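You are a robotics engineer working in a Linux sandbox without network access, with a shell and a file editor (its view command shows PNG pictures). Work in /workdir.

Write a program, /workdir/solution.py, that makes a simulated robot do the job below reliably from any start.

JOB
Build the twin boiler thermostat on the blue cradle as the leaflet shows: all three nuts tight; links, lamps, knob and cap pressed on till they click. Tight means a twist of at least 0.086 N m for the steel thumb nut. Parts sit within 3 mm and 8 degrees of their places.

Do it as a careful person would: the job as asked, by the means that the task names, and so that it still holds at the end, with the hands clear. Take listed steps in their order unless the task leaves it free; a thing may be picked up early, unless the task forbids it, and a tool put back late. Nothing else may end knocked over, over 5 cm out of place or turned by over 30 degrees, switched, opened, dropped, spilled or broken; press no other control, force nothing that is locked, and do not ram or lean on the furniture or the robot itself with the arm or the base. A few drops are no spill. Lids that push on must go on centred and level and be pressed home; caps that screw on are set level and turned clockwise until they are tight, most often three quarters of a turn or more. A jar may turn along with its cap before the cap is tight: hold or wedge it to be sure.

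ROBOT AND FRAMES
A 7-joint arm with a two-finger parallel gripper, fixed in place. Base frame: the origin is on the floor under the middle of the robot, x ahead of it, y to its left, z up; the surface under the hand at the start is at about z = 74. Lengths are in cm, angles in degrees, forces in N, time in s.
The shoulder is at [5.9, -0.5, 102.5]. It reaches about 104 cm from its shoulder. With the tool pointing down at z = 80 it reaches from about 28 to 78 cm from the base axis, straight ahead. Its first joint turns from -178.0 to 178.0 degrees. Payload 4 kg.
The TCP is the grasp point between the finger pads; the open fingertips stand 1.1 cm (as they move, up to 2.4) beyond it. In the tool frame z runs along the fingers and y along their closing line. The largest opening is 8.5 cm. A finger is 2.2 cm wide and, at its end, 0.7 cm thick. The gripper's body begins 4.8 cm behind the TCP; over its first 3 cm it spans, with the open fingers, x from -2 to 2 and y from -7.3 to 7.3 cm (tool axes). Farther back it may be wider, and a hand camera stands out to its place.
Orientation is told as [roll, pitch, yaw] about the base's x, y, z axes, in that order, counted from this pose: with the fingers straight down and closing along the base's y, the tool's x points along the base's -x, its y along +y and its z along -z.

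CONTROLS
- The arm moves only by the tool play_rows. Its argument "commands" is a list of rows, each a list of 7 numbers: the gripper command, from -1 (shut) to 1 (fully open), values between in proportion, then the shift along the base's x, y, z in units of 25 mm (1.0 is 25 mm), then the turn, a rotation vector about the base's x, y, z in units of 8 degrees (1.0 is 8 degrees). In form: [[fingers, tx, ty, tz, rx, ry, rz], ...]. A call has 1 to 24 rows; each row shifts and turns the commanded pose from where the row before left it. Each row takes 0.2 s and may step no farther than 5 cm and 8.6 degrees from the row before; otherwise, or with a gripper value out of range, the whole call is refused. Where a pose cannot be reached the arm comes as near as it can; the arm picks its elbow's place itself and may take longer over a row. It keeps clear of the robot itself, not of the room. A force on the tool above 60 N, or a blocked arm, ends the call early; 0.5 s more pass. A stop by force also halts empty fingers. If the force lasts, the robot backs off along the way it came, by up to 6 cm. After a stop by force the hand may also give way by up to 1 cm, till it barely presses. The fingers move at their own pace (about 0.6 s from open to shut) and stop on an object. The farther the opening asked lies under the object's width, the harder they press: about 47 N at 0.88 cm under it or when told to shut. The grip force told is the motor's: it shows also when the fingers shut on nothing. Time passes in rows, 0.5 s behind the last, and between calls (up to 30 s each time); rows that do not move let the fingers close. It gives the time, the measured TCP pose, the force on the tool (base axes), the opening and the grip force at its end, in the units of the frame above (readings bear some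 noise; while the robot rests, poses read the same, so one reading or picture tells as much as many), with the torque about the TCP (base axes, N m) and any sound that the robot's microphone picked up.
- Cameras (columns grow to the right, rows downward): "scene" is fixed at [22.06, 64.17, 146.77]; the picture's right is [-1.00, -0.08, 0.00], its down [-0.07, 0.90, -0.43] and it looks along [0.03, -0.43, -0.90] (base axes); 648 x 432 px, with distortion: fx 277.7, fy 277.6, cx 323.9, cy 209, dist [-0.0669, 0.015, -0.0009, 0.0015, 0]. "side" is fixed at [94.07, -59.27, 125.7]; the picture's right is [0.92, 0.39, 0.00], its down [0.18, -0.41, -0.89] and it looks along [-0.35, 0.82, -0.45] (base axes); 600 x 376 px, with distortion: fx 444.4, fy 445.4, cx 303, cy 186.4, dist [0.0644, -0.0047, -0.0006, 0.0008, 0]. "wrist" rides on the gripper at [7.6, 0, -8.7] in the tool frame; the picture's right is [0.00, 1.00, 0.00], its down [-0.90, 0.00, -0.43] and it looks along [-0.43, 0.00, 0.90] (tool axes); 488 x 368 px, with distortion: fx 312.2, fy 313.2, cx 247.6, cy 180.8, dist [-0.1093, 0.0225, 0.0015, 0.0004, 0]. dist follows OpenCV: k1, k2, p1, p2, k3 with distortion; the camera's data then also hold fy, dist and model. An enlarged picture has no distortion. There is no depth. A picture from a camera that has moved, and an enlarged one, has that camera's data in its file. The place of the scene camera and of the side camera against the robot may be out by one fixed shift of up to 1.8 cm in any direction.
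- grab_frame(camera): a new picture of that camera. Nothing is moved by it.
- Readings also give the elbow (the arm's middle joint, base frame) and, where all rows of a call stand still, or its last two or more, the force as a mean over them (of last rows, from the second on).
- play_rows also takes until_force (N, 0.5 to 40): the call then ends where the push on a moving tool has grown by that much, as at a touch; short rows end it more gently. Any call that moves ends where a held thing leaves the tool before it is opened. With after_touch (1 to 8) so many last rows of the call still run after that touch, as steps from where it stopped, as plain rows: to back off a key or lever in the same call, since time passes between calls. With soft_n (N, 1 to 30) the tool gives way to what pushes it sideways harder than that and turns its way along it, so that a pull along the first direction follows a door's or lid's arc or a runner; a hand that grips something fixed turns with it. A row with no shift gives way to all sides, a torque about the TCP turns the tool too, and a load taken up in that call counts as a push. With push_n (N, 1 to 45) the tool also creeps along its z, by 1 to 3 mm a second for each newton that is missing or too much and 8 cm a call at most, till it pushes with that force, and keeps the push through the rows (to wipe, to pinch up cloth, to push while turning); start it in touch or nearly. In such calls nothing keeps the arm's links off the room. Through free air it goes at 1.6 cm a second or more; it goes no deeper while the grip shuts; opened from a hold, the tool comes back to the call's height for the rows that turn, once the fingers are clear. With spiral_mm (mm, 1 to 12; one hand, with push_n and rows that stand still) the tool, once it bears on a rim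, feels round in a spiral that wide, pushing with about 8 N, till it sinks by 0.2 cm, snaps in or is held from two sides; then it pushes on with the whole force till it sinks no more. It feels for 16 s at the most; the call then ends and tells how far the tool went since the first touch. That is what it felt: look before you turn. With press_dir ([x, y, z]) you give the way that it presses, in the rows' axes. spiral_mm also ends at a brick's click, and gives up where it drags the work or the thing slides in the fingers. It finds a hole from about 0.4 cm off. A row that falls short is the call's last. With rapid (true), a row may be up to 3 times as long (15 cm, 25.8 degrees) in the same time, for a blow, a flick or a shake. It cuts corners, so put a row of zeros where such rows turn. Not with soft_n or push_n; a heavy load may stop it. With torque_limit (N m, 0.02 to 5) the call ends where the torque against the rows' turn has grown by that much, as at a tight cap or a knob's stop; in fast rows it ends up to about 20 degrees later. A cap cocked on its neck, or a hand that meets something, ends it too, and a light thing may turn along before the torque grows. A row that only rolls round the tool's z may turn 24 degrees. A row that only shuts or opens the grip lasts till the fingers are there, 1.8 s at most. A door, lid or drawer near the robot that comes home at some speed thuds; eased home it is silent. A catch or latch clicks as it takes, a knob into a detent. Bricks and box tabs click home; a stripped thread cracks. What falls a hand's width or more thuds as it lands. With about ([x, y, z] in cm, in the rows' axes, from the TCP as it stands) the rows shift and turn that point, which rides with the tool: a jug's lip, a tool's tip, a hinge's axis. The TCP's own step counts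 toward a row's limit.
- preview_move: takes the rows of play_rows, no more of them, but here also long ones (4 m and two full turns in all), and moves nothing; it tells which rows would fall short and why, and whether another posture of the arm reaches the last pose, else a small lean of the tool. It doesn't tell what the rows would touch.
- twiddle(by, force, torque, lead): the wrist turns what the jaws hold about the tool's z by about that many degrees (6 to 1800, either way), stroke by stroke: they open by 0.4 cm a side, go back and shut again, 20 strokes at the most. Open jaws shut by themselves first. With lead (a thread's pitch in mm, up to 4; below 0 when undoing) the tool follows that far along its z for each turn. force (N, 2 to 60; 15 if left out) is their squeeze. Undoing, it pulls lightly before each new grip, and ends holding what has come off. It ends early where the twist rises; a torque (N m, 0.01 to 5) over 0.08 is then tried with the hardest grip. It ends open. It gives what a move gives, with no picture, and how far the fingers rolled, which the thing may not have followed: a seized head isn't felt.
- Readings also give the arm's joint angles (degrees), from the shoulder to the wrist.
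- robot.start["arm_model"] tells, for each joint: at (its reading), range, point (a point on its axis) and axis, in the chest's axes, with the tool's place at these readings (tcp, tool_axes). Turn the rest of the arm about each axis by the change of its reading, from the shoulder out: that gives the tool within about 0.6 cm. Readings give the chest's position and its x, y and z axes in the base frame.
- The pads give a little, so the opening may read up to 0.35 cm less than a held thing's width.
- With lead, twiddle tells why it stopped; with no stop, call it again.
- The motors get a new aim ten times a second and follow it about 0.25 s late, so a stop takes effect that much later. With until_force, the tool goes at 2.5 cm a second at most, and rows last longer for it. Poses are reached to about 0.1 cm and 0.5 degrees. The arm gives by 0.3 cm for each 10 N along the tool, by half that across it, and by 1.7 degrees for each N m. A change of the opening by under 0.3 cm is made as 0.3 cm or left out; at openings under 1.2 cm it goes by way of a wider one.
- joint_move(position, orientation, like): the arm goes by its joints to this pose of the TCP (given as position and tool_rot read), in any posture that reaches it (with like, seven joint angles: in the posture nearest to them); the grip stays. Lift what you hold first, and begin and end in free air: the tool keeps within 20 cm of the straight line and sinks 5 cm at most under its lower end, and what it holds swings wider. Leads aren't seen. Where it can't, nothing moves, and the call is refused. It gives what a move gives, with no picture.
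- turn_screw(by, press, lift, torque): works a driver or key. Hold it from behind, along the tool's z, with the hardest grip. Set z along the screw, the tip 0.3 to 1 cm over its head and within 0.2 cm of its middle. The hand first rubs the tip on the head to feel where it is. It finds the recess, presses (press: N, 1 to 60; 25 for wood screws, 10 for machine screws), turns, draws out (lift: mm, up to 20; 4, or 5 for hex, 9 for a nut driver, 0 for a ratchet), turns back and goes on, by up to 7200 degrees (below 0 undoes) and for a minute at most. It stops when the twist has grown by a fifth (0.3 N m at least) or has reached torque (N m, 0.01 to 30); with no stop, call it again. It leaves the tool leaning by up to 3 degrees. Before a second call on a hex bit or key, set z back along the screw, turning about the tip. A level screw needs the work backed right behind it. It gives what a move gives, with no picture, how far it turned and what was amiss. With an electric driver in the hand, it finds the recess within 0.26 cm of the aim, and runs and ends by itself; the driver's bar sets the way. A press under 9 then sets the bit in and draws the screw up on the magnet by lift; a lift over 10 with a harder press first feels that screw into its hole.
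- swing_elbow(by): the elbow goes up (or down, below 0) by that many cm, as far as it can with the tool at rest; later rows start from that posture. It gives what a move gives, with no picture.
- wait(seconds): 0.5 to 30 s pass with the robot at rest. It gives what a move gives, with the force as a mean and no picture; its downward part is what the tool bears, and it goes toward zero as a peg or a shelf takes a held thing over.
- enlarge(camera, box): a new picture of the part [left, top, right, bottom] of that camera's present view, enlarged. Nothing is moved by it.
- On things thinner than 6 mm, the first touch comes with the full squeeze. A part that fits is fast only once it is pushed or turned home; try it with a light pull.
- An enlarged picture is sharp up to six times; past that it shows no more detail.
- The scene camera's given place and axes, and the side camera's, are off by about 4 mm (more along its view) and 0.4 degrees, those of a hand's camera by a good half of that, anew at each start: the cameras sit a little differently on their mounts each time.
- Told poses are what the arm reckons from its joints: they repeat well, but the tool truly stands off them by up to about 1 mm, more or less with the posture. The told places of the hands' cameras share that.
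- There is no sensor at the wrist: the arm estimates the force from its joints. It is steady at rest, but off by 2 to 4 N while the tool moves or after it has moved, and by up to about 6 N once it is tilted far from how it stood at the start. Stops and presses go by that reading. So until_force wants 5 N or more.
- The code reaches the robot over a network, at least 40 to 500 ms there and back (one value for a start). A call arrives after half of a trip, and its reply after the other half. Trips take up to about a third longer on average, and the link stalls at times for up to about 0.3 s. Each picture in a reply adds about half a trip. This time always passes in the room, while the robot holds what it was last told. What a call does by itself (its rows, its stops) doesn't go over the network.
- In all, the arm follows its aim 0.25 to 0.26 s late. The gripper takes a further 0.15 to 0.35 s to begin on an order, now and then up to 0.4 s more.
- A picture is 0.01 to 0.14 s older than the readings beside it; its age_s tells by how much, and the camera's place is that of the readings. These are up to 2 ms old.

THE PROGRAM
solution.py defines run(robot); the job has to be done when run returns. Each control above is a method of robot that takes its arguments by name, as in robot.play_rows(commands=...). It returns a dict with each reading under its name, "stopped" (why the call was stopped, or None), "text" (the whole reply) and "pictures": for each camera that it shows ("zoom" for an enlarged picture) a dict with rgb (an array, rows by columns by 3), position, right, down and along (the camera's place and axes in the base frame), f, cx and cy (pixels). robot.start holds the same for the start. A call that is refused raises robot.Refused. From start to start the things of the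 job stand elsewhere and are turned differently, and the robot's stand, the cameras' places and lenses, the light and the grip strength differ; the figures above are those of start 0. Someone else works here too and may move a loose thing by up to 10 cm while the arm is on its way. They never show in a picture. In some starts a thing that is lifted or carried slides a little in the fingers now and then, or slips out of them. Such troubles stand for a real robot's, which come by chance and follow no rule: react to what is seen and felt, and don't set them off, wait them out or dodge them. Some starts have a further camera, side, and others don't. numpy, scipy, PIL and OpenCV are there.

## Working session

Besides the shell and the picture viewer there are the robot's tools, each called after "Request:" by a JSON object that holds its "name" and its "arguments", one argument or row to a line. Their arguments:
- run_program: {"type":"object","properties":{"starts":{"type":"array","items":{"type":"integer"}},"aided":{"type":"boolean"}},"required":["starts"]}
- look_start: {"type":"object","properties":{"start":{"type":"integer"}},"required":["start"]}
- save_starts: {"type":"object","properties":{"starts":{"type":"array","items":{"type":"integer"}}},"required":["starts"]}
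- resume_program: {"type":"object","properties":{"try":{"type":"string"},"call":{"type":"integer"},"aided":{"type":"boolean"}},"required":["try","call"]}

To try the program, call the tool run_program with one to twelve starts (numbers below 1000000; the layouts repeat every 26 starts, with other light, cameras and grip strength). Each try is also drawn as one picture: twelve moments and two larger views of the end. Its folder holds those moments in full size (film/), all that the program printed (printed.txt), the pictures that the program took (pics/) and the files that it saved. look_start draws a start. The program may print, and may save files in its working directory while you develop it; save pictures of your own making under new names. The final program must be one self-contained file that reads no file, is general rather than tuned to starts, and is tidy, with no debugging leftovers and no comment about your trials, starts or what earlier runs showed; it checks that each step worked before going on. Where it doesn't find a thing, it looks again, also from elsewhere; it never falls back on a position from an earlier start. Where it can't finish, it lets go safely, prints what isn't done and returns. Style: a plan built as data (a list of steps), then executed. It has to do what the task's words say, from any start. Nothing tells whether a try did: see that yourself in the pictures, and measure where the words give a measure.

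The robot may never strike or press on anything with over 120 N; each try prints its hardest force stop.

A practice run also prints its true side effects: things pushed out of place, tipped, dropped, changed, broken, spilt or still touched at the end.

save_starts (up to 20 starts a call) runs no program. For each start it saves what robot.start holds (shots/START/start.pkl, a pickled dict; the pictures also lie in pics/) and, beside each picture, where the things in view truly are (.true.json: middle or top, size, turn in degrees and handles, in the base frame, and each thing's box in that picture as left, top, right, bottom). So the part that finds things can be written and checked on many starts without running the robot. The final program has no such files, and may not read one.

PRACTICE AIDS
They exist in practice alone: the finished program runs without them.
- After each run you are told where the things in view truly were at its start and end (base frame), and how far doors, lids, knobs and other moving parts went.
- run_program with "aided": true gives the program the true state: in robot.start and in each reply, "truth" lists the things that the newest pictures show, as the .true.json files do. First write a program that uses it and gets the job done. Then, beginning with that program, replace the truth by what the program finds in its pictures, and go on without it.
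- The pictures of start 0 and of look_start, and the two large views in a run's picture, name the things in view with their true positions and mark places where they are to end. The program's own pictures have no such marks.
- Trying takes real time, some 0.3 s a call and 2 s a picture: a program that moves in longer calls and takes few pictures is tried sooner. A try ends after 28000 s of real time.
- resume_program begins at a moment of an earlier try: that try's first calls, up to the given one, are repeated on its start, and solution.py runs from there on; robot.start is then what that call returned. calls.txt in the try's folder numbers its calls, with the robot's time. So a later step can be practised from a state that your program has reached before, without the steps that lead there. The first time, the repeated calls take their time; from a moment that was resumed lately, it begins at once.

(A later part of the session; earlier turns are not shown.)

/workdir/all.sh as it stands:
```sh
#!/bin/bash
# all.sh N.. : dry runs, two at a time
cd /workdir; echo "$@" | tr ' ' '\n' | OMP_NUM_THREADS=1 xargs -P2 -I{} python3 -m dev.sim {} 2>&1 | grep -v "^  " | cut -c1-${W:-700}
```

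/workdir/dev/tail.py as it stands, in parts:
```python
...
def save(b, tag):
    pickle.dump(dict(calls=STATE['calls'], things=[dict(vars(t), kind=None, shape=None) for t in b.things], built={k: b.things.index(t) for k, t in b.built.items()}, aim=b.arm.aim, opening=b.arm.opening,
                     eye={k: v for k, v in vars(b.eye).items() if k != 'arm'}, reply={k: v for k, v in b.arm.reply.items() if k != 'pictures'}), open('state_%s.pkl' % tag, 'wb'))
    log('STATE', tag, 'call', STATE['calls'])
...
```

```bash
cd /workdir && time ./all.sh 21 0 5 13; cat dev/tail.py
```

```text
== 21 32s hood: DRAG hood [96. 17. 77.] [  3. -19.   0.] r-57 t50 3s take(w5.8 t45)
== 0 60s back plate: MOVE sleeve(w1.7 t0) take(w5.8 t0) | left terminal block: take(w1.4 t0) take(w3.6 t0) | control thermostat: take(w4.2 t0) take(w4.2 t45) | hood: DRAG hood [96. 17. 77.] [-14.  -5.   0.] r22 t40 8s take(w5.8 t15)
== 13 57s safety limiter: take(w3.4 t29) take(w4.2 t0)
== 5 101s left sleeve: DRAG sleeve [35. 70. 75.] [4. 3. 0.] r0 t20 10s take(w1.2 t18) take(w1.2 t27) take(w1.7 t0) [24s] | control thermostat: take(w3.4 t16) take(w0.6 t59) | safety limiter: take(w4.2 t45) take(w4.2 t45) | clamp bar: DRAG bar [33. 82. 74.] [  6. -10.   0.] r0 t30 2s DRAG bar [38. 72. 74.] [10. -4.  0.] r0 t20 7s take(w2.0 t30)


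# ===== DEV ONLY =====
import pickle, time, sys, traceback
np.set_printoptions(precision=2, suppress=True, linewidth=200)
LOG = open('log.txt', 'w', buffering=1); T0 = time.time(); STATE = dict(calls=0, pic=0, depth=0)
def log(*a): print(' ' * STATE['depth'] + ' '.join(str(x) for x in a), file=LOG)
def rel(A, B): D = inv(A) @ B; return np.r_[D[:3, 3], turn_between(np.eye(4), D)]
class Spy:
    def __init__(s, r): s.r, s.start, s.Refused = r, r.start, r.Refused
    def __getattr__(s, k):
        def f(**a):
            r = getattr(s.r, k)(**a); STATE['calls'] += 1
            if k != 'enlarge':
                o = {x: y for x, y in a.items() if x != 'commands'}
                extra = [l for l in r['text'].split('\n') if l.split(':')[0] not in ('t', 'position', 'tool_rot', 'wrist_force', 'moment', 'width', 'grip_force', 'joint angles', 'elbow', 'chest position', 'chest axes', 'mean force') and not l.startswith('joints allow')]
                log('#%d' % STATE['calls'], k[:4], len(a.get('commands', ())), o or '', 't%.0f' % r['t'], r['position'], 'e', (STATE['b'].arm.aim[:3, 3] - r['position']), 'F', r['wrist_force'], 'w', r['width'], r['grip_force'], 'j3 %.0f' % r['joint angles'][2], ' '.join(extra).replace('the force on the tool changed by as much as was asked', 'TOUCH').replace("; the commanded pose now lies on the row's line, as far along as the tool got", '')[:500])
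            return r
        return f
def _wrap(cls, name):
    f = getattr(cls, name)
    def g(self, *a, **k):
        if name not in ('lower', 'inspect', 'gone_astray'): log('>', name, *[getattr(x, 'label', None) or x.name for x in a if hasattr(x, 'name') or hasattr(x, 'label')], '(%.0fs)' % (time.time() - T0)); STATE['depth'] += 1
        try: r = f(self, *a, **k)
        except Trouble as e: log('!', name, e); raise
        finally: STATE['depth'] -= 1
        if isinstance(r, (float, bool, np.floating, np.bool_)): log('=', name, round(float(r), 2))
        return r
    setattr(cls, name, g)
for _c in (Lookout, Handler, Builder):
    for _n in list(vars(_c)):
        if _n in ('survey', 'look_round', 'examine', 'make_room', 'drag', 'take', 'bring', 'lower', 'put', 'press', 'screw', 'do', 'inspect', 'withdraw', 'carry', 'gone_astray'): _wrap(_c, _n)
_fit, _find = fit_pose, find
def fit_pose(shape, T, sights, leeway, others=(), start=None):
    r = _fit(shape, T, sights, leeway, others, start)
    name = next((k for k, v in SHAPES.items() if v is shape), None)
    for s in sights if not STATE.get('quiet') and name and len(sights) <= 2 and STATE['b'].built and not STATE.get('stock') else ():
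        STATE['pic'] += 1
        im = (255 * (s.rgb[..., ::-1] / 255.) ** (1 / 1.4)).astype(np.uint8).copy()
        for u, v in outline(shape, r.pose, s, others).pixels.round().astype(int): im[v, u:u + 2] = (255, 255, 0)
        cv2.putText(im, '%d %s q%.2f s%.2f' % (STATE['pic'], name, r.quality, r.support), (3, 14), 0, .5, (0, 255, 255))
        cv2.imwrite('f%03d.jpg' % STATE['pic'], im)
        if DEV.get('keep'): pickle.dump(dict(name=name, T=T, pose=r.pose, rgb=s.rgb, f=s.f, cx=s.centre[0], cy=s.centre[1], camera=s.camera, tool=s.cover[0][1], width=STATE['b'].arm.width, cast=STATE['b'].eye.cast, leeway=tuple(leeway), others=[(next(k for k, v in SHAPES.items() if v is a), b) for a, b in others]), open('f%03d.pkl' % STATE['pic'], 'wb'))
        m = apply(T, shape.middle)
        log('f%03d' % STATE['pic'], name, 'q%.2f s%.2f v%.2f' % (r.quality, r.support, r.shown), np.r_[(apply(r.pose, shape.middle) - m) @ leeway.axes, turn_between(T, r.pose) @ leeway.axes])
    return r
def find(name, sights, things, *a, **k):
    STATE['quiet'] = True
    try: M = _find(name, sights, things, *a, **k)
    finally: STATE['quiet'] = False
    log('find', name, a[:1], [round(f.quality, 2) for f in M[:3]], *((apply(M[0].pose, SHAPES[name].middle), M[0].pose[2, :3]) if M else ()))
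    return M
def save(b, tag):
    pickle.dump(dict(calls=STATE['calls'], things=[dict(vars(t), kind=None, shape=None) for t in b.things], built={k: b.things.index(t) for k, t in b.built.items()}, aim=b.arm.aim, opening=b.arm.opening,
                     eye={k: v for k, v in vars(b.eye).items() if k != 'arm'}, reply={k: v for k, v in b.arm.reply.items() if k != 'pictures'}), open('state_%s.pkl' % tag, 'wb'))
    log('STATE', tag, 'call', STATE['calls'])
_stock = Lookout.take_stock
def take_stock(self, sights, first=False):
    STATE['stock'] = True; before = list(self.things)
    if DEV.get('keep') and not first: pickle.dump(dict(sights=[dict(rgb=s.rgb, f=s.f, cx=s.centre[0], cy=s.centre[1], camera=s.camera, tool=s.cover[0][1], width=8.5, cast=self.eye.cast) for s in sights], things=[(t.name, t.pose, t.built_in) for t in self.things]), open('stock%03d.pkl' % STATE['calls'], 'wb'))
    _stock(self, sights, first); STATE['stock'] = False
    log('stock: dropped', [t.name for t in before if t not in self.things], 'missing', [k for k, v in KINDS.items() if sum(t.name == k for t in self.things) < v.count])
Lookout.take_stock = take_stock
_do, _init, _run = Builder.do, Builder.__init__, run
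class Stop(BaseException): pass
def do(self, step, *a):
    k = STATE['k'] = PLAN.index(step)
    if k < DEV.get('first', 0) or k not in DEV.get('only', range(99)): return
    if STATE.get('saved') != k and not self.hold and self.built: save(self, k); STATE['saved'] = k
    if k >= DEV.get('stop', 99): raise Stop()
    return _do(self, step, *a)
_bring, _follow = Handler.bring, Arm.follow
def bring(self, seat):
    k = STATE['k']; dice = STATE.setdefault('dice', np.random.default_rng(int(abs(self.eye.lens['rgb'].sum())) + DEV.get('seed', 0)))
    if k in DEV.get('drop', ()) and STATE.setdefault('dropped', []).count(k) < DEV.get('times', 1):
        STATE['dropped'].append(k); STATE['slip'] = dice.random() < DEV.get('chance', 1)
    return _bring(self, seat)
def follow(self, poses, stride=3.5, **o):
    if STATE.get('slip') and len(poses) > 2 and STATE['b'].hold:
        STATE['slip'] = False; i = min(int(STATE['dice'].integers(-len(poses) // 4, len(poses))), len(poses) - 1); i = max(i, 0)
        _follow(self, poses[:i + 1]); w = self.opening; log('DROP', i, len(poses), self.tool[:3, 3]); print('DROP', PLAN[STATE['k']].label)
        self.grip(w + 2.4); self.grip(w); poses = poses[i:]
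    return _follow(self, poses, stride, **o)
Handler.bring, Arm.follow = bring, follow
_complete = Builder.complete
def complete(self, step):
    if _complete(self, step): return True
    if 'drop' not in DEV or any(s.holder == step.label for s in PLAN): return False
    print('SKIP', step.label); log('SKIP', step.label)
    if not self.loose(step.part): KINDS[step.part] = KINDS[step.part]._replace(count=KINDS[step.part].count - 1)
    return True
Builder.complete = complete
def init(self, robot):
    STATE['b'] = self
    if 'state' in DEV:
        S = pickle.load(open(DEV['state'], 'rb')); robot.start = dict(S['reply'], pictures={'wrist': S['eye']['lens']}); STATE['calls'] = S['calls']
    _init(self, robot)
    if 'state' in DEV:
        vars(self.eye).update(S['eye']); self.arm.aim, self.arm.opening = S['aim'], S['opening']
        for d in S['things']:
            t = Thing(d['name'], d['pose']); vars(t).update({k: v for k, v in d.items() if v is not None}); self.things.append(t)
        self.built = {k: self.things[i] for k, i in S['built'].items()}
Builder.do, Builder.__init__ = do, init
def run(robot):
    try: _run(Spy(robot))
    except Stop: pass
    except Exception: log(traceback.format_exc()); print(traceback.format_exc()[-400:])
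    if 'extra' in globals(): extra(STATE['b'])
    print('real %.0f s, calls %d' % (time.time() - T0, STATE['calls']))
real	2m13.787s
user	4m4.313s
sys	0m4.884s
```

```bash
cd /workdir && cat src/g_senses.py
```

```text
# ---------------------------------------------------------------------------------------------
# Keeping track of the bench
# ---------------------------------------------------------------------------------------------
SURVEY = [(8, 55, -10), (42, 55, -10), (76, 55, -10), (80, 72, 5), (55, 72, 5), (28, 72, 5), (2, 72, 5)]
TILES = [(0, 0, 1, 1), (0, 0.03, 0.575, 0.6), (0.425, 0.03, 1, 0.6)]
Hold = namedtuple("Hold", "thing grip width")


def main_body(group):
    """Of things that are built together, the one that shows best."""
    return next((t for name in ("hood", "plate") for t in group if t.name == name), group[0])


class Lookout:
    """Knows where the things are, moves the hand clear of them, and looks for those that are lost."""

    def __init__(self, robot):
        self.arm = Arm(robot)
        self.eye = Eye(self.arm)
        self.things, self.hold, self.lost, self.mirages, self.drags = [], None, None, [], []
        self.overview = self.eye.viewpoint(BENCH_SIDE, 60, TABLE + 44, 0)

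    def others(self, *things):
        return bodies(self.things, things + (self.hold[:1] if self.hold else ()))

    def loose(self, name=None):
        return [t for t in self.things if t.kind.pinches and not t.built_in and name in (None, t.name)]

    def lose(self, thing, near):
        self.things.remove(thing)
        self.hold, self.lost = None, near

    def check_hold(self):
        if self.hold and self.arm.width < self.hold.width - 0.42:
            thing = self.hold.thing
            self.lose(thing, self.arm.tool[:3, 3])
            raise Trouble(f"the {thing.name} slipped out of the fingers")

    def movers(self, opening):
        """The shapes that go with the tool, and their poses on it."""
        if self.hold:
            return [(hand_shape(round(self.arm.width, 1)), np.eye(4)), (self.hold.thing.shape, inv(self.hold.grip))]
        return [(hand_shape(round(opening, 1)), np.eye(4))]

    def room_at(self, T):
        return clearance(self.movers(self.arm.opening), self.others(), T)

    def travel(self, goal):
        arm = self.arm
        if distance(arm.aim, goal) < 0.3 and norm(turn_between(arm.aim, goal)) < 1:
            return
        if self.room_at(goal) < 0:
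            raise Trouble("there is no room for the hand")
        stopped = arm.follow(route(arm.aim, goal, self.movers(max(arm.opening, arm.width)), self.others()))
        self.check_hold()
        if stopped or distance(arm.tool, goal) > 1 or norm(turn_between(arm.tool, goal)) > 3:
            arm.follow([raised(arm.aim, TABLE + 28)])
            arm.unwind(self.overview)
            self.check_hold()
            raise Trouble(f"the arm did not arrive ({stopped or 'out of reach'})")

    def straighten(self):
        """Unwinds the arm if it needs it, where it is or else over the middle of the bench."""
        for T in (raised(self.arm.aim, TABLE + 28), self.overview):
            if self.arm.wound_up:
                self.travel(T)
                self.arm.unwind(self.arm.tool)
                self.check_hold()

    def look_down(self, point, height, slant=0):
        """Takes the camera that far above a point, to see it at that slant, as nearly as reach and room allow."""
        (x, y, _), screens, views = point - SHOULDER, self.others(*self.loose()), []
        for far, lean in itertools.product(height + np.array([0, 4, 8, 14, 22]), range(-30, 40, 5)):
            radius = np.hypot(x, y) - 2 - far * np.tan(np.radians(lean))
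            tool = self.eye.viewpoint(heading([x, y]), radius, point[2] + far, lean)
            hidden = any(shape.hides(T, point[None] + Z / 2, (tool @ self.eye.mount)[:3, 3])[0] for shape, T in screens)
            views.append((((abs(lean) - slant) / 15) ** 2 + min(2 * strain(tool), 9) + far / 5 + 3 * hidden, tool))
        views = (raised(tool, 0) for _, tool in sorted(views, key=lambda view: view[0]))
        self.travel(next((T for T in views if room(hand_shape(OPEN), T, self.others(), 2) > 1.5), self.overview))
        self.arm.grip(OPEN)

    def survey(self, aside=0):
        """Looks over the whole bench, from viewpoints that far aside of the usual ones, and takes stock."""
        shots = []
        for bearing, radius, lean in SURVEY:
            self.travel(self.eye.viewpoint(bearing + aside, radius, TABLE + 44, lean))
            self.arm.grip(OPEN)
            shots += [self.eye.shoot(box) for box in TILES]
        first = not self.things
        if first:
            self.eye.calibrate(shots[::len(TILES)])
        sights = [self.eye.develop(shot) for shot in shots]
        self.things = self.things or [find_bench(sights[::len(TILES)])]
        self.take_stock(sights, first)

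    def look_round(self):
        """Takes stock near where something was lost."""
        self.look_down(np.r_[self.lost[:2], TABLE], 38)
        self.lost = None
        self.take_stock([self.eye.develop(self.eye.shoot(box)) for box in TILES])

    def take_stock(self, sights, first=False):
        """Drops the things that aren't where they were, and adds the missing ones that show."""
        for thing in self.loose():
            views = best_views(thing.shape, thing.pose, sights)
            fit = fit_pose(thing.shape, thing.pose, views, Leeway([0.15] * 3 + [0.5] * 3), self.others(thing))
            if fit.shown > 0.6 and fit.quality < FOUND + 0.1:
                self.things.remove(thing)
        for sight in sights:
            strike_off(sight, self.things)
        for fallen, (name, kind) in itertools.product([False] * first + [True], KINDS.items()):
            for _ in range(kind.count - sum(t.name == name for t in self.things)):
                matches = [Thing(name, fit.pose) for fit in find(name, sights, self.things, fallen) if fit.quality > FOUND]
                matches = [t for t in matches if not any(m.name == name and norm(m.middle - t.middle) < 2 for m in self.mirages)]
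                if not matches:
                    break
                thing = matches[0]
                self.place_model(thing, thing.pose, next((t.pose for t in self.things if t.name == "tray"), thing.pose))
                thing.examined, thing.tumbled = not fallen and thing.pose[2, 2] > 0.9, fallen
                self.things.append(thing)
                for sight in sights:
                    strike_off(sight, [thing])

    def place_model(self, thing, T, model):
        """Takes over a measured pose, laid level if it nearly is, and turned like the model."""
        level = levelled(thing.name, T, [t for t in self.things if t is not thing])
        thing.pose = like(thing.name, T if level is None else level, model)
        return level is not None

    def relocate(self, thing):
        """Measures a loose thing anew from where the hand is, and tells if it is there."""
        sight, others = self.eye.look_at(thing.shape, thing.pose, margin=1.5), self.others(thing)
        lean = 1.0 if levelled(thing.name, thing.pose, self.things) is not None else 4.0
        fit = find_either_way(thing.name, thing.pose, [sight], Leeway([0.35, 0.35, 0.2, lean, lean, 5]), others)
        if fit.support < (0.4 if fit.quality > 0.45 else 0.7):
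            return False
        if self.place_model(thing, fit.pose, thing.pose):
            flat = fit_pose(thing.shape, thing.pose, [sight], Leeway([0.3, 0.3, 0.03, 0.02, 0.02, 3]), others)
            thing.pose = like(thing.name, flat.pose, thing.pose)
        return True

    def examine(self, thing):
        """Looks at a loose thing from above and at a slant, to tell which way it lies."""
        self.look_down(thing.middle, 24 + 0.5 * thing.shape.radius)
        sights, rest = [self.eye.look_at(thing.shape, thing.pose, margin=3)], [t for t in self.things if t is not thing]
        strike_off(sights[0], rest)
        matches = find(thing.name, sights, rest, True, thing.middle)
        if not matches or matches[0].quality < FOUND:
            self.mirages.append(thing)
            self.lose(thing, thing.middle)
            raise Trouble(f"the {thing.name} is not where it was")
        guesses = np.array([like(thing.name, fit.pose, thing.pose) for fit in matches if fit.quality > 0.8 * matches[0].quality])
        guesses = guesses[spaced(guesses[:, :3].reshape(len(guesses), -1), 0.4, 6)]
        self.look_down(apply(guesses[0], thing.shape.middle), 20 + 0.5 * thing.shape.radius, slant=25)
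        sights.append(self.eye.look_at(thing.shape, guesses[0], margin=2))
        strike_off(sights[1], rest)
        leeway = Leeway([0.3, 0.3, 0.6, 6, 6, 6 if thing.kind.fold or guesses[0][2, 2] < 0.9 else 0.01])
        fits = [find_either_way(thing.name, T, sights, leeway, self.others(thing)) for T in [*guesses, thing.pose]]

        def credit(fit):
            """Counts for the edges that a pose explains and for what the fingers have felt, but against sinking in."""
            edges = sum(outline(thing.shape, fit.pose, sight, count=2000).weight.sum() for sight in sights)
            habit = 1 + (0.04 if thing.refusals else 0.01) * fit.pose[:3, 2] @ thing.pose[:3, 2]
            sunk = 1 + 0.3 * max(TABLE - 0.3 - lowest(thing.shape, fit.pose), 0)
            return fit.quality * standing_out(Thing(thing.name, fit.pose), sights) * edges ** 0.2 * habit / sunk

        self.place_model(thing, max(fits, key=credit).pose, thing.pose)
        thing.examined = thing.tumbled = True

    def confirm(self, thing):
        """Tells if a thing that was seen from afar is still believed in after a close look."""
        try:
            self.examine(thing)
        except Trouble as trouble:
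            print(trouble)
        return thing in self.things

    def measure_hold(self):
        """Measures how the thing lies in the fingers: as it was taken, slid along them, or swung round."""
        thing, grip, width = self.hold
        tool, others = self.arm.tool, self.others()
        T, axes = tool @ inv(grip), tool[:3, :3]
        sideways = 0.03 + 0.4 * max(abs(tool[2, 0]), abs((thing.pose @ grip)[2, 0]))
        sight, slide = self.eye.look_at(thing.shape, T, margin=1.5), Leeway([sideways, 0.05, 0.5, 1, 8, 2], axes)
        fit = fit_pose(thing.shape, T, [sight], Leeway([0.05, 0.05, 0.07, 0.5, 1, 1], axes), others)
        for swings in ([0], range(-60, 61, 20)):
            for swung in (spun(T, a * axes[:, 1], apply(tool, (fingertip(width) - 0.5) * Z)) for a in swings):
                slid = find_pose(thing.shape, swung, [sight], slide, others)
                fit = slid if slid.support > fit.support + 0.08 else fit
            if fit.support > 0.5:
                break
        self.hold = Hold(thing, inv(fit.pose) @ tool, width)

    def measure_holder(self, holder, lookouts, least, riders=()):
        """Measures what a thing is to go on, from postures like that at the seat; tells if it showed that well."""
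        group = [t for t in self.things if t.built_in] if holder.built_in else [holder]
        main = main_body(group)
        stages = [(main, [*group, *riders], [0.2, 0.2, 0.02, 0.05, 0.05, 0.5]),
                  (holder, [holder], [0.05, 0.05, 0.02, 0.2, 0.2, 1])]
        stages, views = stages[:1 + (holder is not main)], []
        for tool in lookouts:
            self.travel(tool)
            views.append([self.eye.look_at(body.shape, body.pose, self.hold) for body, _, _ in stages])
        for (body, moving, leeway), sights in zip(stages, zip(*views)):
            fit = (find_pose if body is main else fit_pose)(body.shape, body.pose, sights, Leeway(leeway), self.others(body))
            if fit.support < least or fit.shown < 0.07:
                return body is not main
            change = fit.pose @ inv(body.pose)
            for thing in moving:
                thing.pose = change @ thing.pose
        return True

    def inspect(self, thing, rise=0.0, proud=0.3):
        """Checks that a thing, which may stand up to the rise above its place, is there and no higher than proud."""
        leeway = Leeway([0.08, 0.08, 0.04 + rise / 2, 1, 1, 2])
        for look in range(3):
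            if look == 2:
                self.look_down(thing.middle, 18 + thing.shape.radius, slant=25)
            if look:
                self.measure_holder(main_body([t for t in self.things if t.built_in]), [self.arm.aim], 0.54, [thing])
            sight = self.eye.look_at(thing.shape, thing.pose)
            fit = find_either_way(thing.name, moved(thing.pose, rise / 2 * Z), [sight], leeway, self.others(thing))
            off = apply(fit.pose, thing.shape.middle) - thing.middle
            if fit.support > 0.45 and norm(off[:2]) < 0.28 and off[2] < proud and angle(fit.pose[:3, 2], Z) < 6 and fit.pose[:3, 0] @ thing.pose[:3, 0] > 0:
                return
        thing.examined = self.relocate(thing)
        if not thing.examined:
            self.lose(thing, thing.middle)
        raise Trouble(f"the {thing.name} does not sit in its place")
```

Request:
{"name": "run_program", "arguments": {
  "starts": [35,36,37,38]
}}

```text
start 35: the program ran to its end; ended at 2019 s after 816 calls; force stops 0; side effects: none; picture: runs/036_start35/film.png
truly, at the start (base frame, cm): back plate middle [29.3, 40.0, 77.7], turned 144.0 degrees; brass immersion sleeve middle [41.5, 41.0, 77.0], turned 149.0 degrees; brass immersion sleeve middle [68.7, 39.3, 74.7], turned 159.0 degrees; control thermostat middle [61.8, 31.3, 76.9], turned 0.0 degrees; safety limiter middle [21.3, 70.4, 75.7], turned 16.0 degrees; clamp bar middle [31.4, 52.5, 74.4], turned 161.0 degrees; terminal block middle [70.2, 14.0, 75.7], turned -51.0 degrees; cable gland middle [77.0, 5.7, 75.4], turned -51.0 degrees; terminal block middle [73.4, 10.2, 75.7], turned -51.0 degrees; cable gland middle [80.4, 1.5, 75.4], turned -51.0 degrees; housing hood middle [88.6, 17.5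, 76.8], turned 140.0 degrees; link plug middle [65.2, 9.9, 75.1], turned -51.0 degrees; link plug middle [68.3, 6.1, 75.1], turned -51.0 degrees; steel thumb nut middle [62.5, 5.8, 74.9], turned -51.0 degrees; steel thumb nut middle [65.9, 1.5, 74.9], turned -51.0 degrees; steel thumb nut middle [69.4, -2.7, 74.9], turned -51.0 degrees
truly, at the end (base frame, cm): back plate middle [59.4, 31.2, 83.9], turned 135.0 degrees; brass immersion sleeve middle [61.5, 29.2, 79.0], turned -165.0 degrees; brass immersion sleeve middle [57.4, 33.3, 79.0], turned -165.0 degrees; control thermostat middle [57.4, 33.3, 82.6], turned -45.0 degrees; safety limiter middle [61.5, 29.3, 82.5], turned 135.0 degrees; clamp bar middle [59.4, 31.2, 85.1], turned 135.0 degrees; terminal block middle [54.1, 36.5, 82.5], turned 135.0 degrees; cable gland middle [52.4, 38.2, 82.2], turned 135.0 degrees; terminal block middle [64.7, 25.9, 82.5], turned 135.0 degrees; cable gland middle [66.4, 24.2, 82.2], turned -44.0 degrees; housing hood middle [59.4, 31.2, 84.0], turned -45.0 degrees; link plug middle [54.1, 36.5, 83.8], turned -45.0 degrees; link plug middle [64.7, 25.9, 83.8], turned -46.0 degrees; steel thumb nut middle [59.4, 31.2, 86.0], turned -80.0 degrees; steel thumb nut middle [55.4, 35.2, 87.3], turned -90.0 degrees; steel thumb nut middle [63.4, 27.1, 87.3], turned -72.0 degrees
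safety limiter: the limiter does not go into its place
safety limiter: the limiter does not go into its place
middle nut: the nut does not go into its place
left nut: the nut slipped out of the fingers
right nut: the nut does not go into its place
right nut: the nut does not go into its place
real 2839 s, calls 816

start 36: the program ran to its end; ended at 1507 s after 604 calls; force stops 0; side effects: none; picture: runs/036_start36/film.png
truly, at the start (base frame, cm): back plate middle [29.8, 31.1, 77.7], turned -161.0 degrees; brass immersion sleeve middle [38.5, 19.1, 77.0], turned 121.0 degrees; brass immersion sleeve middle [49.7, 23.9, 77.8], turned -8.0 degrees; control thermostat middle [56.3, 53.6, 75.7], turned 51.0 degrees; safety limiter middle [23.9, 64.0, 76.1], turned 20.0 degrees; clamp bar middle [57.0, 33.2, 74.4], turned 80.0 degrees; terminal block middle [61.0, 8.5, 75.7], turned -41.0 degrees; cable gland middle [69.1, 1.5, 75.4], turned -41.0 degrees; terminal block middle [64.8, 5.3, 75.7], turned -41.0 degrees; cable gland middle [73.2, -2.1, 75.4], turned -41.0 degrees; housing hood middle [84.7, 5.3, 76.8], turned -58.0 degrees; link plug middle [56.7, 3.6, 75.1], turned -41.0 degrees; link plug middle [60.5, 0.4, 75.1], turned -41.0 degrees; steel thumb nut middle [54.8, -0.9, 74.9], turned -41.0 degrees; steel thumb nut middle [58.9, -4.5, 74.9], turned -41.0 degrees; steel thumb nut middle [63.0, -8.1, 74.9], turned -41.0 degrees
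truly, at the end (base frame, cm): back plate middle [52.3, 24.1, 83.9], turned 135.0 degrees; brass immersion sleeve middle [50.3, 26.2, 79.0], turned -166.0 degrees; brass immersion sleeve middle [54.4, 22.1, 79.0], turned 135.0 degrees; control thermostat middle [50.3, 26.2, 82.6], turned -45.0 degrees; safety limiter middle [54.4, 22.1, 82.5], turned -45.0 degrees; clamp bar middle [52.3, 24.2, 85.1], turned 135.0 degrees; terminal block middle [47.0, 29.4, 82.5], turned -45.0 degrees; cable gland middle [45.3, 31.1, 82.2], turned 135.0 degrees; terminal block middle [57.6, 18.8, 82.5], turned 135.0 degrees; cable gland middle [59.3, 17.1, 82.2], turned -45.0 degrees; housing hood middle [52.3, 24.1, 84.0], turned -45.0 degrees; link plug middle [47.0, 29.4, 83.8], turned -45.0 degrees; link plug middle [57.6, 18.8, 83.8], turned -46.0 degrees; steel thumb nut middle [52.3, 24.1, 86.0], turned -79.0 degrees; steel thumb nut middle [48.3, 28.1, 87.3], turned -107.0 degrees; steel thumb nut middle [56.3, 20.0, 87.3], turned -119.0 degrees
right nut: the nut is not where it was
real 1981 s, calls 604

start 37: the program ran to its end; ended at 1370 s after 637 calls; force stops 0; side effects: none; picture: runs/036_start37/film.png
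truly, at the start (base frame, cm): back plate middle [29.4, 30.6, 77.7], turned -48.0 degrees; brass immersion sleeve middle [40.2, 22.2, 77.0], turned 28.0 degrees; brass immersion sleeve middle [56.6, 23.7, 77.8], turned -3.0 degrees; control thermostat middle [38.5, 73.5, 75.7], turned -121.0 degrees; safety limiter middle [55.3, 40.2, 76.1], turned 78.0 degrees; clamp bar middle [46.6, 24.4, 74.4], turned 134.0 degrees; terminal block middle [65.4, 12.5, 75.7], turned -44.0 degrees; cable gland middle [73.1, 5.0, 75.4], turned -44.0 degrees; terminal block middle [69.0, 9.0, 75.7], turned -44.0 degrees; cable gland middle [77.1, 1.2, 75.4], turned -44.0 degrees; housing hood middle [69.0, 27.1, 76.8], turned 123.0 degrees; link plug middle [60.9, 7.8, 75.1], turned -44.0 degrees; link plug middle [64.5, 4.3, 75.1], turned -44.0 degrees; steel thumb nut middle [58.7, 3.4, 74.9], turned -44.0 degrees; steel thumb nut middle [62.7, -0.5, 74.9], turned -44.0 degrees; steel thumb nut middle [66.6, -4.3, 74.9], turned -44.0 degrees
truly, at the end (base frame, cm): back plate middle [55.8, 27.6, 83.9], turned -45.0 degrees; brass immersion sleeve middle [53.8, 29.7, 79.0], turned 74.0 degrees; brass immersion sleeve middle [57.8, 25.6, 79.0], turned 135.0 degrees; control thermostat middle [53.8, 29.7, 82.6], turned -46.0 degrees; safety limiter middle [57.9, 25.6, 82.5], turned 135.0 degrees; clamp bar middle [55.8, 27.7, 85.1], turned -45.0 degrees; terminal block middle [50.5, 32.9, 82.5], turned 135.0 degrees; cable gland middle [48.9, 34.6, 82.2], turned 135.0 degrees; terminal block middle [61.1, 22.2, 82.5], turned -45.0 degrees; cable gland middle [62.8, 20.5, 82.2], turned -45.0 degrees; housing hood middle [55.9, 27.5, 84.0], turned -45.0 degrees; link plug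 middle [50.5, 32.9, 83.8], turned -45.0 degrees; link plug middle [61.1, 22.2, 83.8], turned -46.0 degrees; steel thumb nut middle [55.8, 27.6, 86.0], turned -77.0 degrees; steel thumb nut middle [51.8, 31.6, 87.3], turned -98.0 degrees; steel thumb nut middle [59.9, 23.6, 87.3], turned -56.0 degrees
right link: the fingers did not close on the link as they should
right link: the link is not where it was
real 1922 s, calls 637

start 38: the program ran to its end; ended at 1423 s after 644 calls; force stops 0; side effects: none; picture: runs/036_start38/film.png
truly, at the start (base frame, cm): back plate middle [20.4, 56.6, 77.7], turned -47.0 degrees; brass immersion sleeve middle [59.1, 50.6, 77.0], turned -20.0 degrees; brass immersion sleeve middle [49.1, 44.9, 77.0], turned 143.0 degrees; control thermostat middle [38.2, 30.2, 75.7], turned 6.0 degrees; safety limiter middle [64.1, 40.0, 76.1], turned 68.0 degrees; clamp bar middle [37.1, 44.5, 74.4], turned 70.0 degrees; terminal block middle [69.8, 13.7, 75.7], turned -47.0 degrees; cable gland middle [77.1, 5.9, 75.4], turned -47.0 degrees; terminal block middle [73.2, 10.1, 75.7], turned -47.0 degrees; cable gland middle [80.8, 1.8, 75.4], turned -47.0 degrees; housing hood middle [97.3, 27.1, 76.8], turned -56.0 degrees; link plug middle [65.0, 9.3, 75.1], turned -47.0 degrees; link plug middle [68.4, 5.7, 75.1], turned -47.0 degrees; steel thumb nut middle [62.6, 5.0, 74.9], turned -47.0 degrees; steel thumb nut middle [66.3, 1.0, 74.9], turned -47.0 degrees; steel thumb nut middle [70.1, -3.0, 74.9], turned -47.0 degrees
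truly, at the end (base frame, cm): back plate middle [59.4, 31.2, 83.9], turned -45.0 degrees; brass immersion sleeve middle [61.5, 29.2, 79.0], turned -105.0 degrees; brass immersion sleeve middle [57.4, 33.3, 79.0], turned -165.0 degrees; control thermostat middle [57.4, 33.3, 82.6], turned -45.0 degrees; safety limiter middle [61.5, 29.3, 82.5], turned -45.0 degrees; clamp bar middle [59.4, 31.2, 85.1], turned 135.0 degrees; terminal block middle [54.1, 36.5, 82.5], turned 135.0 degrees; cable gland middle [52.4, 38.2, 82.2], turned 135.0 degrees; terminal block middle [64.7, 25.9, 82.5], turned 135.0 degrees; cable gland middle [66.4, 24.2, 82.2], turned -45.0 degrees; housing hood middle [59.4, 31.2, 84.0], turned -45.0 degrees; link plug middle [54.1, 36.5, 83.8], turned -45.0 degrees; link plug middle [64.7, 25.9, 83.8], turned -45.0 degrees; steel thumb nut middle [59.4, 31.2, 86.0], turned -79.0 degrees; steel thumb nut middle [55.3, 35.2, 87.3], turned -152.0 degrees; steel thumb nut middle [63.4, 27.1, 87.3], turned -65.0 degrees
back plate: the plate slipped out of the fingers
right sleeve: the sleeve slipped out of the fingers
real 2047 s, calls 644
```

```bash
cd /workdir && ls runs/036_start35 | grep -v '^f[0-9]' | head -30; ls runs/036_start35/film; python3 -c "
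from PIL import Image
print(Image.open('runs/036_start35/film.png').size)"; cat lg.sh sl.sh; cat mont.py
```

```text
calls.txt
film
film.png
log.txt
pics
printed.txt
solution.py
state_1.pkl
state_10.pkl
state_11.pkl
state_12.pkl
state_13.pkl
state_14.pkl
state_15.pkl
state_16.pkl
state_17.pkl
state_18.pkl
state_19.pkl
state_2.pkl
state_3.pkl
state_4.pkl
state_5.pkl
state_6.pkl
state_7.pkl
state_8.pkl
state_9.pkl
stock560.pkl
00_0s.png
01_71s.png
02_111s.png
03_193s.png
04_302s.png
05_469s.png
06_660s.png
07_945s.png
08_1171s.png
09_1467s.png
10_1721s.png
11_2019s.png
(1280, 1000)
#!/bin/bash
# lg.sh RUN [from [to]] : the log without tracebacks
grep -v '^  File\|^ *[~^][~^]*$' $(ls -d /workdir/runs/$1* | head -1)/log.txt | sed -n "${2:-1},${3:-\$}p" | cut -c1-${W:-230}
#!/bin/bash
# sl.sh RUN FROMSTATE TOSTATE [all] : short log between two steps
F='^ *#[0-9]* play [0-9]*  t\|^ *> \(carry\|take\|bring\)\|^ *! \(carry\|take\|bring\)'; [ -n "$4" ] && F='^ *> \(carry\|bring\)\|^ *! \(carry\|take\|bring\)'
W=400 /workdir/lg.sh $1 | awk "/^ *STATE $2 /,/^ *STATE $3 /" | grep -v "$F" | sed "s/^ *//; s/ e \[[^]]*\]//; s/stopped in row//; s/{'until_force': \([0-9]*\)}/uf\1/; s/{'push_n'[^}]*}/SPIRAL/; s/{'by'[^}]*}//; s/the tool went since the first touch//; s/{'position'[^}]*}//; s/; the commanded pose.*//; s/  */ /g" | cut -c1-${W:-170}
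import sys,glob
from dev_common import *
cols=int(sys.argv[1]); fs=[]
for g in sys.argv[2:]: fs+=sorted(glob.glob(g))
ims=[]
for f in fs:
    im=cv2.imread(f); cv2.putText(im,f.split('/')[-1][:-4],(3,14),0,.5,(0,255,255),1); ims.append(im)
montage(ims,cols)
```

```bash
cd /workdir && grep -n "^ *!\|> do" runs/036_start35/log.txt | head -70
```

```text
1:> do back plate (0s)
94:> do left sleeve (131s)
168:> do right sleeve (216s)
195:> do left gland (247s)
228:> do right gland (285s)
253:> do left terminal block (308s)
279:> do right terminal block (335s)
305:> do left link (360s)
339:> do right link (401s)
388:> do control thermostat (499s)
482:> do safety limiter (638s)
538:! carry the limiter does not go into its place
539:! do the limiter does not go into its place
540:> do safety limiter (734s)
576:! carry the limiter does not go into its place
577:! do the limiter does not go into its place
578:> do safety limiter (809s)
644:> do clamp bar (907s)
671:> do middle nut (949s)
705:! put the nut does not go into its place
706:! do the nut does not go into its place
707:> do middle nut (1063s)
760:> do hood (1349s)
815:> do left nut (1579s)
827:! bring the nut slipped out of the fingers
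828:! carry the nut slipped out of the fingers
829:! do the nut slipped out of the fingers
830:> do left nut (1596s)
904:> do right nut (1924s)
937:! put the nut does not go into its place
938:! do the nut does not go into its place
939:> do right nut (2038s)
965:! put the nut does not go into its place
966:! do the nut does not go into its place
967:> do right nut (2138s)
1056:> do green lamp (2568s)
1091:> do red lamp (2641s)
1122:> do knob (2697s)
1155:> do reset cap (2770s)
```

```bash
cd /workdir && cat > ends.py <<'E'
import sys,glob
from PIL import Image
fs=sorted(f for r in sys.argv[1:] for f in glob.glob(f'runs/{r}*/film.png'))
ims=[Image.open(f) for f in fs]
print(fs)
ims[0].save('v2.png')
E
python3 ends.py 036; ./sl.sh 036_start35 10 11
```

```text
['runs/036_start35/film.png', 'runs/036_start36/film.png', 'runs/036_start37/film.png', 'runs/036_start38/film.png']
STATE 10 call 327
> do safety limiter (638s)
> examine limiter (638s)
find limiter (True,) [0.75, 0.75, 0.67] [21.34 70.47 75.79] [-1. 0. 0.02]
f103 limiter q0.75 s0.69 v0.98 [ 0.02 0.01 -0.08 0.11 0.76 -0.03]
f104 limiter q0.75 s0.69 v0.98 [ 0.02 0.01 -0.08 0.11 0.76 -0.03]
f105 limiter q0.67 s0.53 v0.98 [-0.06 -0.07 0.66 -2.88 2.38 0.25]
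f106 limiter q0.67 s0.53 v0.98 [-0.06 -0.07 0.66 -2.88 2.38 0.25]
f107 limiter q0.75 s0.69 v0.98 [ 0.03 -0.16 0.09 -3.04 1.87 0.43]
f108 limiter q0.75 s0.69 v0.98 [ 0.03 -0.16 0.09 -3.04 1.87 0.43]
f109 limiter q0.61 s0.69 v0.69 [-0.04 0. 0.04 -0.51 0.58 0.5 ]
f110 limiter q0.61 s0.68 v0.67 [-0.03 0.01 0.01 -0. 0. -0.38]
#336 play 6 uf9 t707 [25.37, 70.81, 77.21] F [1.9, -0.5, -1.4] w 2.0 0.1 j3 -35 
f111 rack q0.00 s0.00 v0.00 [0. 0. 0. 0. 0. 0.]
f112 rack q0.94 s0.92 v0.04 [ 0.12 -0.03 0.06 -0.05 -0.06 -0.16]
f113 rack q0.94 s0.92 v0.04 [ 0.12 -0.03 0.06 -0.05 -0.06 -0.16]
f114 limiter q0.56 s0.40 v0.27 [ 0.01 0.01 -0.02 -0.03 -0.21 -0.03]
f115 limiter q0.58 s0.42 v0.26 [ 0.03 0.01 -0.21 0.01 -1.72 -0.05]
f116 limiter q0.42 s0.43 v0.31 [-0.2 -0.08 -0.55 -0.25 -2.12 0.96]
f117 limiter q0.42 s0.43 v0.29 [-0.47 0.1 -0.17 0.24 -4.63 -1.57]
f118 limiter q0.51 s0.39 v0.33 [-0.14 0.05 0.56 0.1 9.01 -0.56]
f119 limiter q0.58 s0.42 v0.26 [ 0.03 0.01 -0.21 0.01 -1.72 -0.05]
f120 limiter q0.60 s0.49 v0.22 [ -0.31 0.03 -0.31 -0.37 -11.38 -0.15]
f121 limiter q0.32 s0.26 v0.34 [-0.18 0.01 -0.59 0.78 11.86 1.28]
f122 limiter q0.28 s0.23 v0.49 [-0.18 0.02 -0.4 1.04 10.2 -0.22]
#350 play 7 uf7 t736 [44.68, 56.14, 89.75] F [-1.7, -2.7, 3.7] w 0.96 42.2 j3 18 
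#351 play 9 uf7 t738 [44.67, 56.14, 89.75] F [-1.4, -2.3, -0.9] w 0.96 41.8 j3 18 3: TOUCH
= lower 4.73
#352 play 3 SPIRAL t755 [44.67, 56.39, 89.76] F [1.8, -4.5, 7.2] w 0.96 41.3 j3 20 : [0.02, 0.25, -0.01]
#360 play 4 uf7 t765 [44.63, 56.42, 89.75] F [0.8, -3.3, 2.8] w 0.96 41.9 j3 20 
#361 play 9 uf7 t766 [44.61, 56.45, 89.75] F [1.2, -2.3, -2.6] w 0.96 41.8 j3 20 3: TOUCH
= lower 4.71
! do the limiter does not go into its place
> do safety limiter (734s)
f123 rack q0.00 s0.00 v0.00 [0. 0. 0. 0. 0. 0.]
f124 rack q0.94 s0.89 v0.02 [ 0.03 -0.04 0.05 -0.05 -0.06 0.21]
f125 rack q0.94 s0.89 v0.02 [ 0.03 -0.04 0.05 -0.05 -0.06 0.21]
f126 limiter q0.56 s0.47 v0.23 [-0.01 0.04 -0. 0. 0.04 -0.25]
f127 limiter q0.58 s0.43 v0.25 [-0.11 -0. -0.85 0.22 -6.86 0.21]
f128 limiter q0.46 s0.43 v0.31 [-0.26 0.07 -0.34 0.15 -0.23 -1.03]
f129 limiter q0.45 s0.38 v0.30 [-0.41 0.08 0.15 0.07 2.38 -1.08]
f130 limiter q0.55 s0.40 v0.26 [ 0.13 0.01 0.32 0.26 11.08 0.04]
f131 limiter q0.58 s0.43 v0.25 [-0.11 -0. -0.85 0.22 -6.86 0.21]
f132 limiter q0.31 s0.31 v0.33 [-0.58 -0.02 -0.08 0.5 19.69 -0.41]
f133 limiter q0.27 s0.36 v0.45 [ 0.11 -0.02 -0.29 -0.47 14.03 -0.73]
f134 limiter q0.32 s0.40 v0.52 [-0.43 0. -0.88 1.51 6.09 -0.61]
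#373 play 7 uf7 t788 [48.69, 51.95, 89.75] F [0.1, -4.8, 5.0] w 0.96 41.9 j3 22 
#374 play 9 uf7 t789 [48.67, 51.95, 89.75] F [1.6, -4.1, -0.5] w 0.96 42.0 j3 22 3: TOUCH
= lower 4.71
#375 play 3 SPIRAL t807 [48.69, 52.19, 89.74] F [0.4, -4.6, 3.8] w 0.96 41.6 j3 23 : [0.04, 0.25, -0.01]
#383 play 4 uf7 t816 [48.59, 52.22, 89.74] F [0.3, -3.9, 2.4] w 0.96 41.4 j3 23 
#384 play 9 uf7 t818 [48.57, 52.25, 89.74] F [0.8, -2.7, -3.1] w 0.96 41.5 j3 24 3: TOUCH
= lower 4.71
! do the limiter does not go into its place
> do safety limiter (809s)
f135 limiter q0.26 s0.22 v0.26 [-0.01 -0.01 -0.04 -0.01 0.46 0.86]
f136 limiter q0.51 s0.49 v0.34 [-0.02 0.04 -1.04 0.38 -8.12 2.52]
f137 limiter q0.56 s0.48 v0.25 [-0.19 0.04 -0.64 -0.51 -1.44 2.88]
f138 limiter q0.51 s0.40 v0.25 [-0.09 0.05 -0.71 -0.25 -7.65 2.12]
f139 limiter q0.50 s0.46 v0.33 [ 0.14 0.04 0.29 0.5 10.04 2.38]
f140 limiter q0.51 s0.49 v0.34 [-0.02 0.04 -1.04 0.38 -8.12 2.52]
f141 limiter q0.36 s0.28 v0.33 [-0.22 0.12 -0.39 2.15 21.48 1.93]
f142 limiter q0.30 s0.24 v0.30 [-0.38 0.11 -0.88 2.64 13.5 1.35]
f143 limiter q0.17 s0.21 v0.54 [-0.07 -0.02 -0.48 -0.15 13.78 -0.14]
#391 play 7 uf7 t834 [53.47, 68.38, 77.41] F [0.2, -2.4, 1.8] w 0.96 41.9 j3 -3 7: TOUCH
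= lower 0.34
f144 limiter q0.75 s0.72 v0.94 [-0.01 0.18 0.04 0.14 0.18 5.3 ]
f145 limiter q0.78 s0.77 v0.94 [ 0. 0.02 0. -0. -0. -0.07]
#398 play 6 uf9 t853 [54.2, 68.41, 77.06] F [0.4, -0.1, -1.5] w 2.04 0.1 j3 -54 
f146 limiter q0.77 s0.72 v0.94 [ 0.01 -0.01 0.03 0.36 0.65 -0.12]
f147 limiter q0.77 s0.74 v0.95 [-0.02 -0.01 0.07 0.94 -0.09 0.23]
#405 play 6 uf7 t868 [51.65, 67.67, 77.1] F [1.7, -4.2, 2.6] w 0.96 41.5 j3 -29 
= lower -0.01
f148 limiter q0.80 s0.80 v0.90 [ 0.01 -0.06 0.12 1.54 -0.02 -0.35]
f149 limiter q0.76 s0.74 v0.90 [-0. 0.06 0. -0. 0. 0.01]
#411 play 6 uf9 t880 [51.95, 68.94, 77.91] F [2.2, -0.5, -1.9] w 5.24 0.1 j3 -51 
f150 plate q0.74 s0.75 v0.15 [ 0.04 -0.09 0.01 -0.01 0. -0.15]
f151 limiter q0.71 s0.65 v0.82 [-0. -0.01 0.02 0.04 1.27 0.08]
f152 limiter q0.71 s0.65 v0.83 [-0.01 -0.01 0.03 0.08 1.33 0.1 ]
> put safety limiter (893s)
#420 play 7 uf7 t897 [59.86, 30.67, 89.86] F [0.4, -2.0, -0.8] w 4.28 35.2 j3 -24 
#421 play 8 uf7 t900 [59.89, 30.7, 85.9] F [0.1, -2.9, 0.5] w 4.28 35.1 j3 -24 
#422 play 6 uf7 t902 [59.86, 30.71, 85.72] F [0.6, -3.2, 1.3] w 4.28 35.2 j3 -24 6: TOUCH
= lower 0.08
= put 0.08
f153 limiter q0.70 s0.70 v0.35 [ 0. 0.02 0.04 -0.42 -0.26 0.22]
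STATE 11 call 425
```

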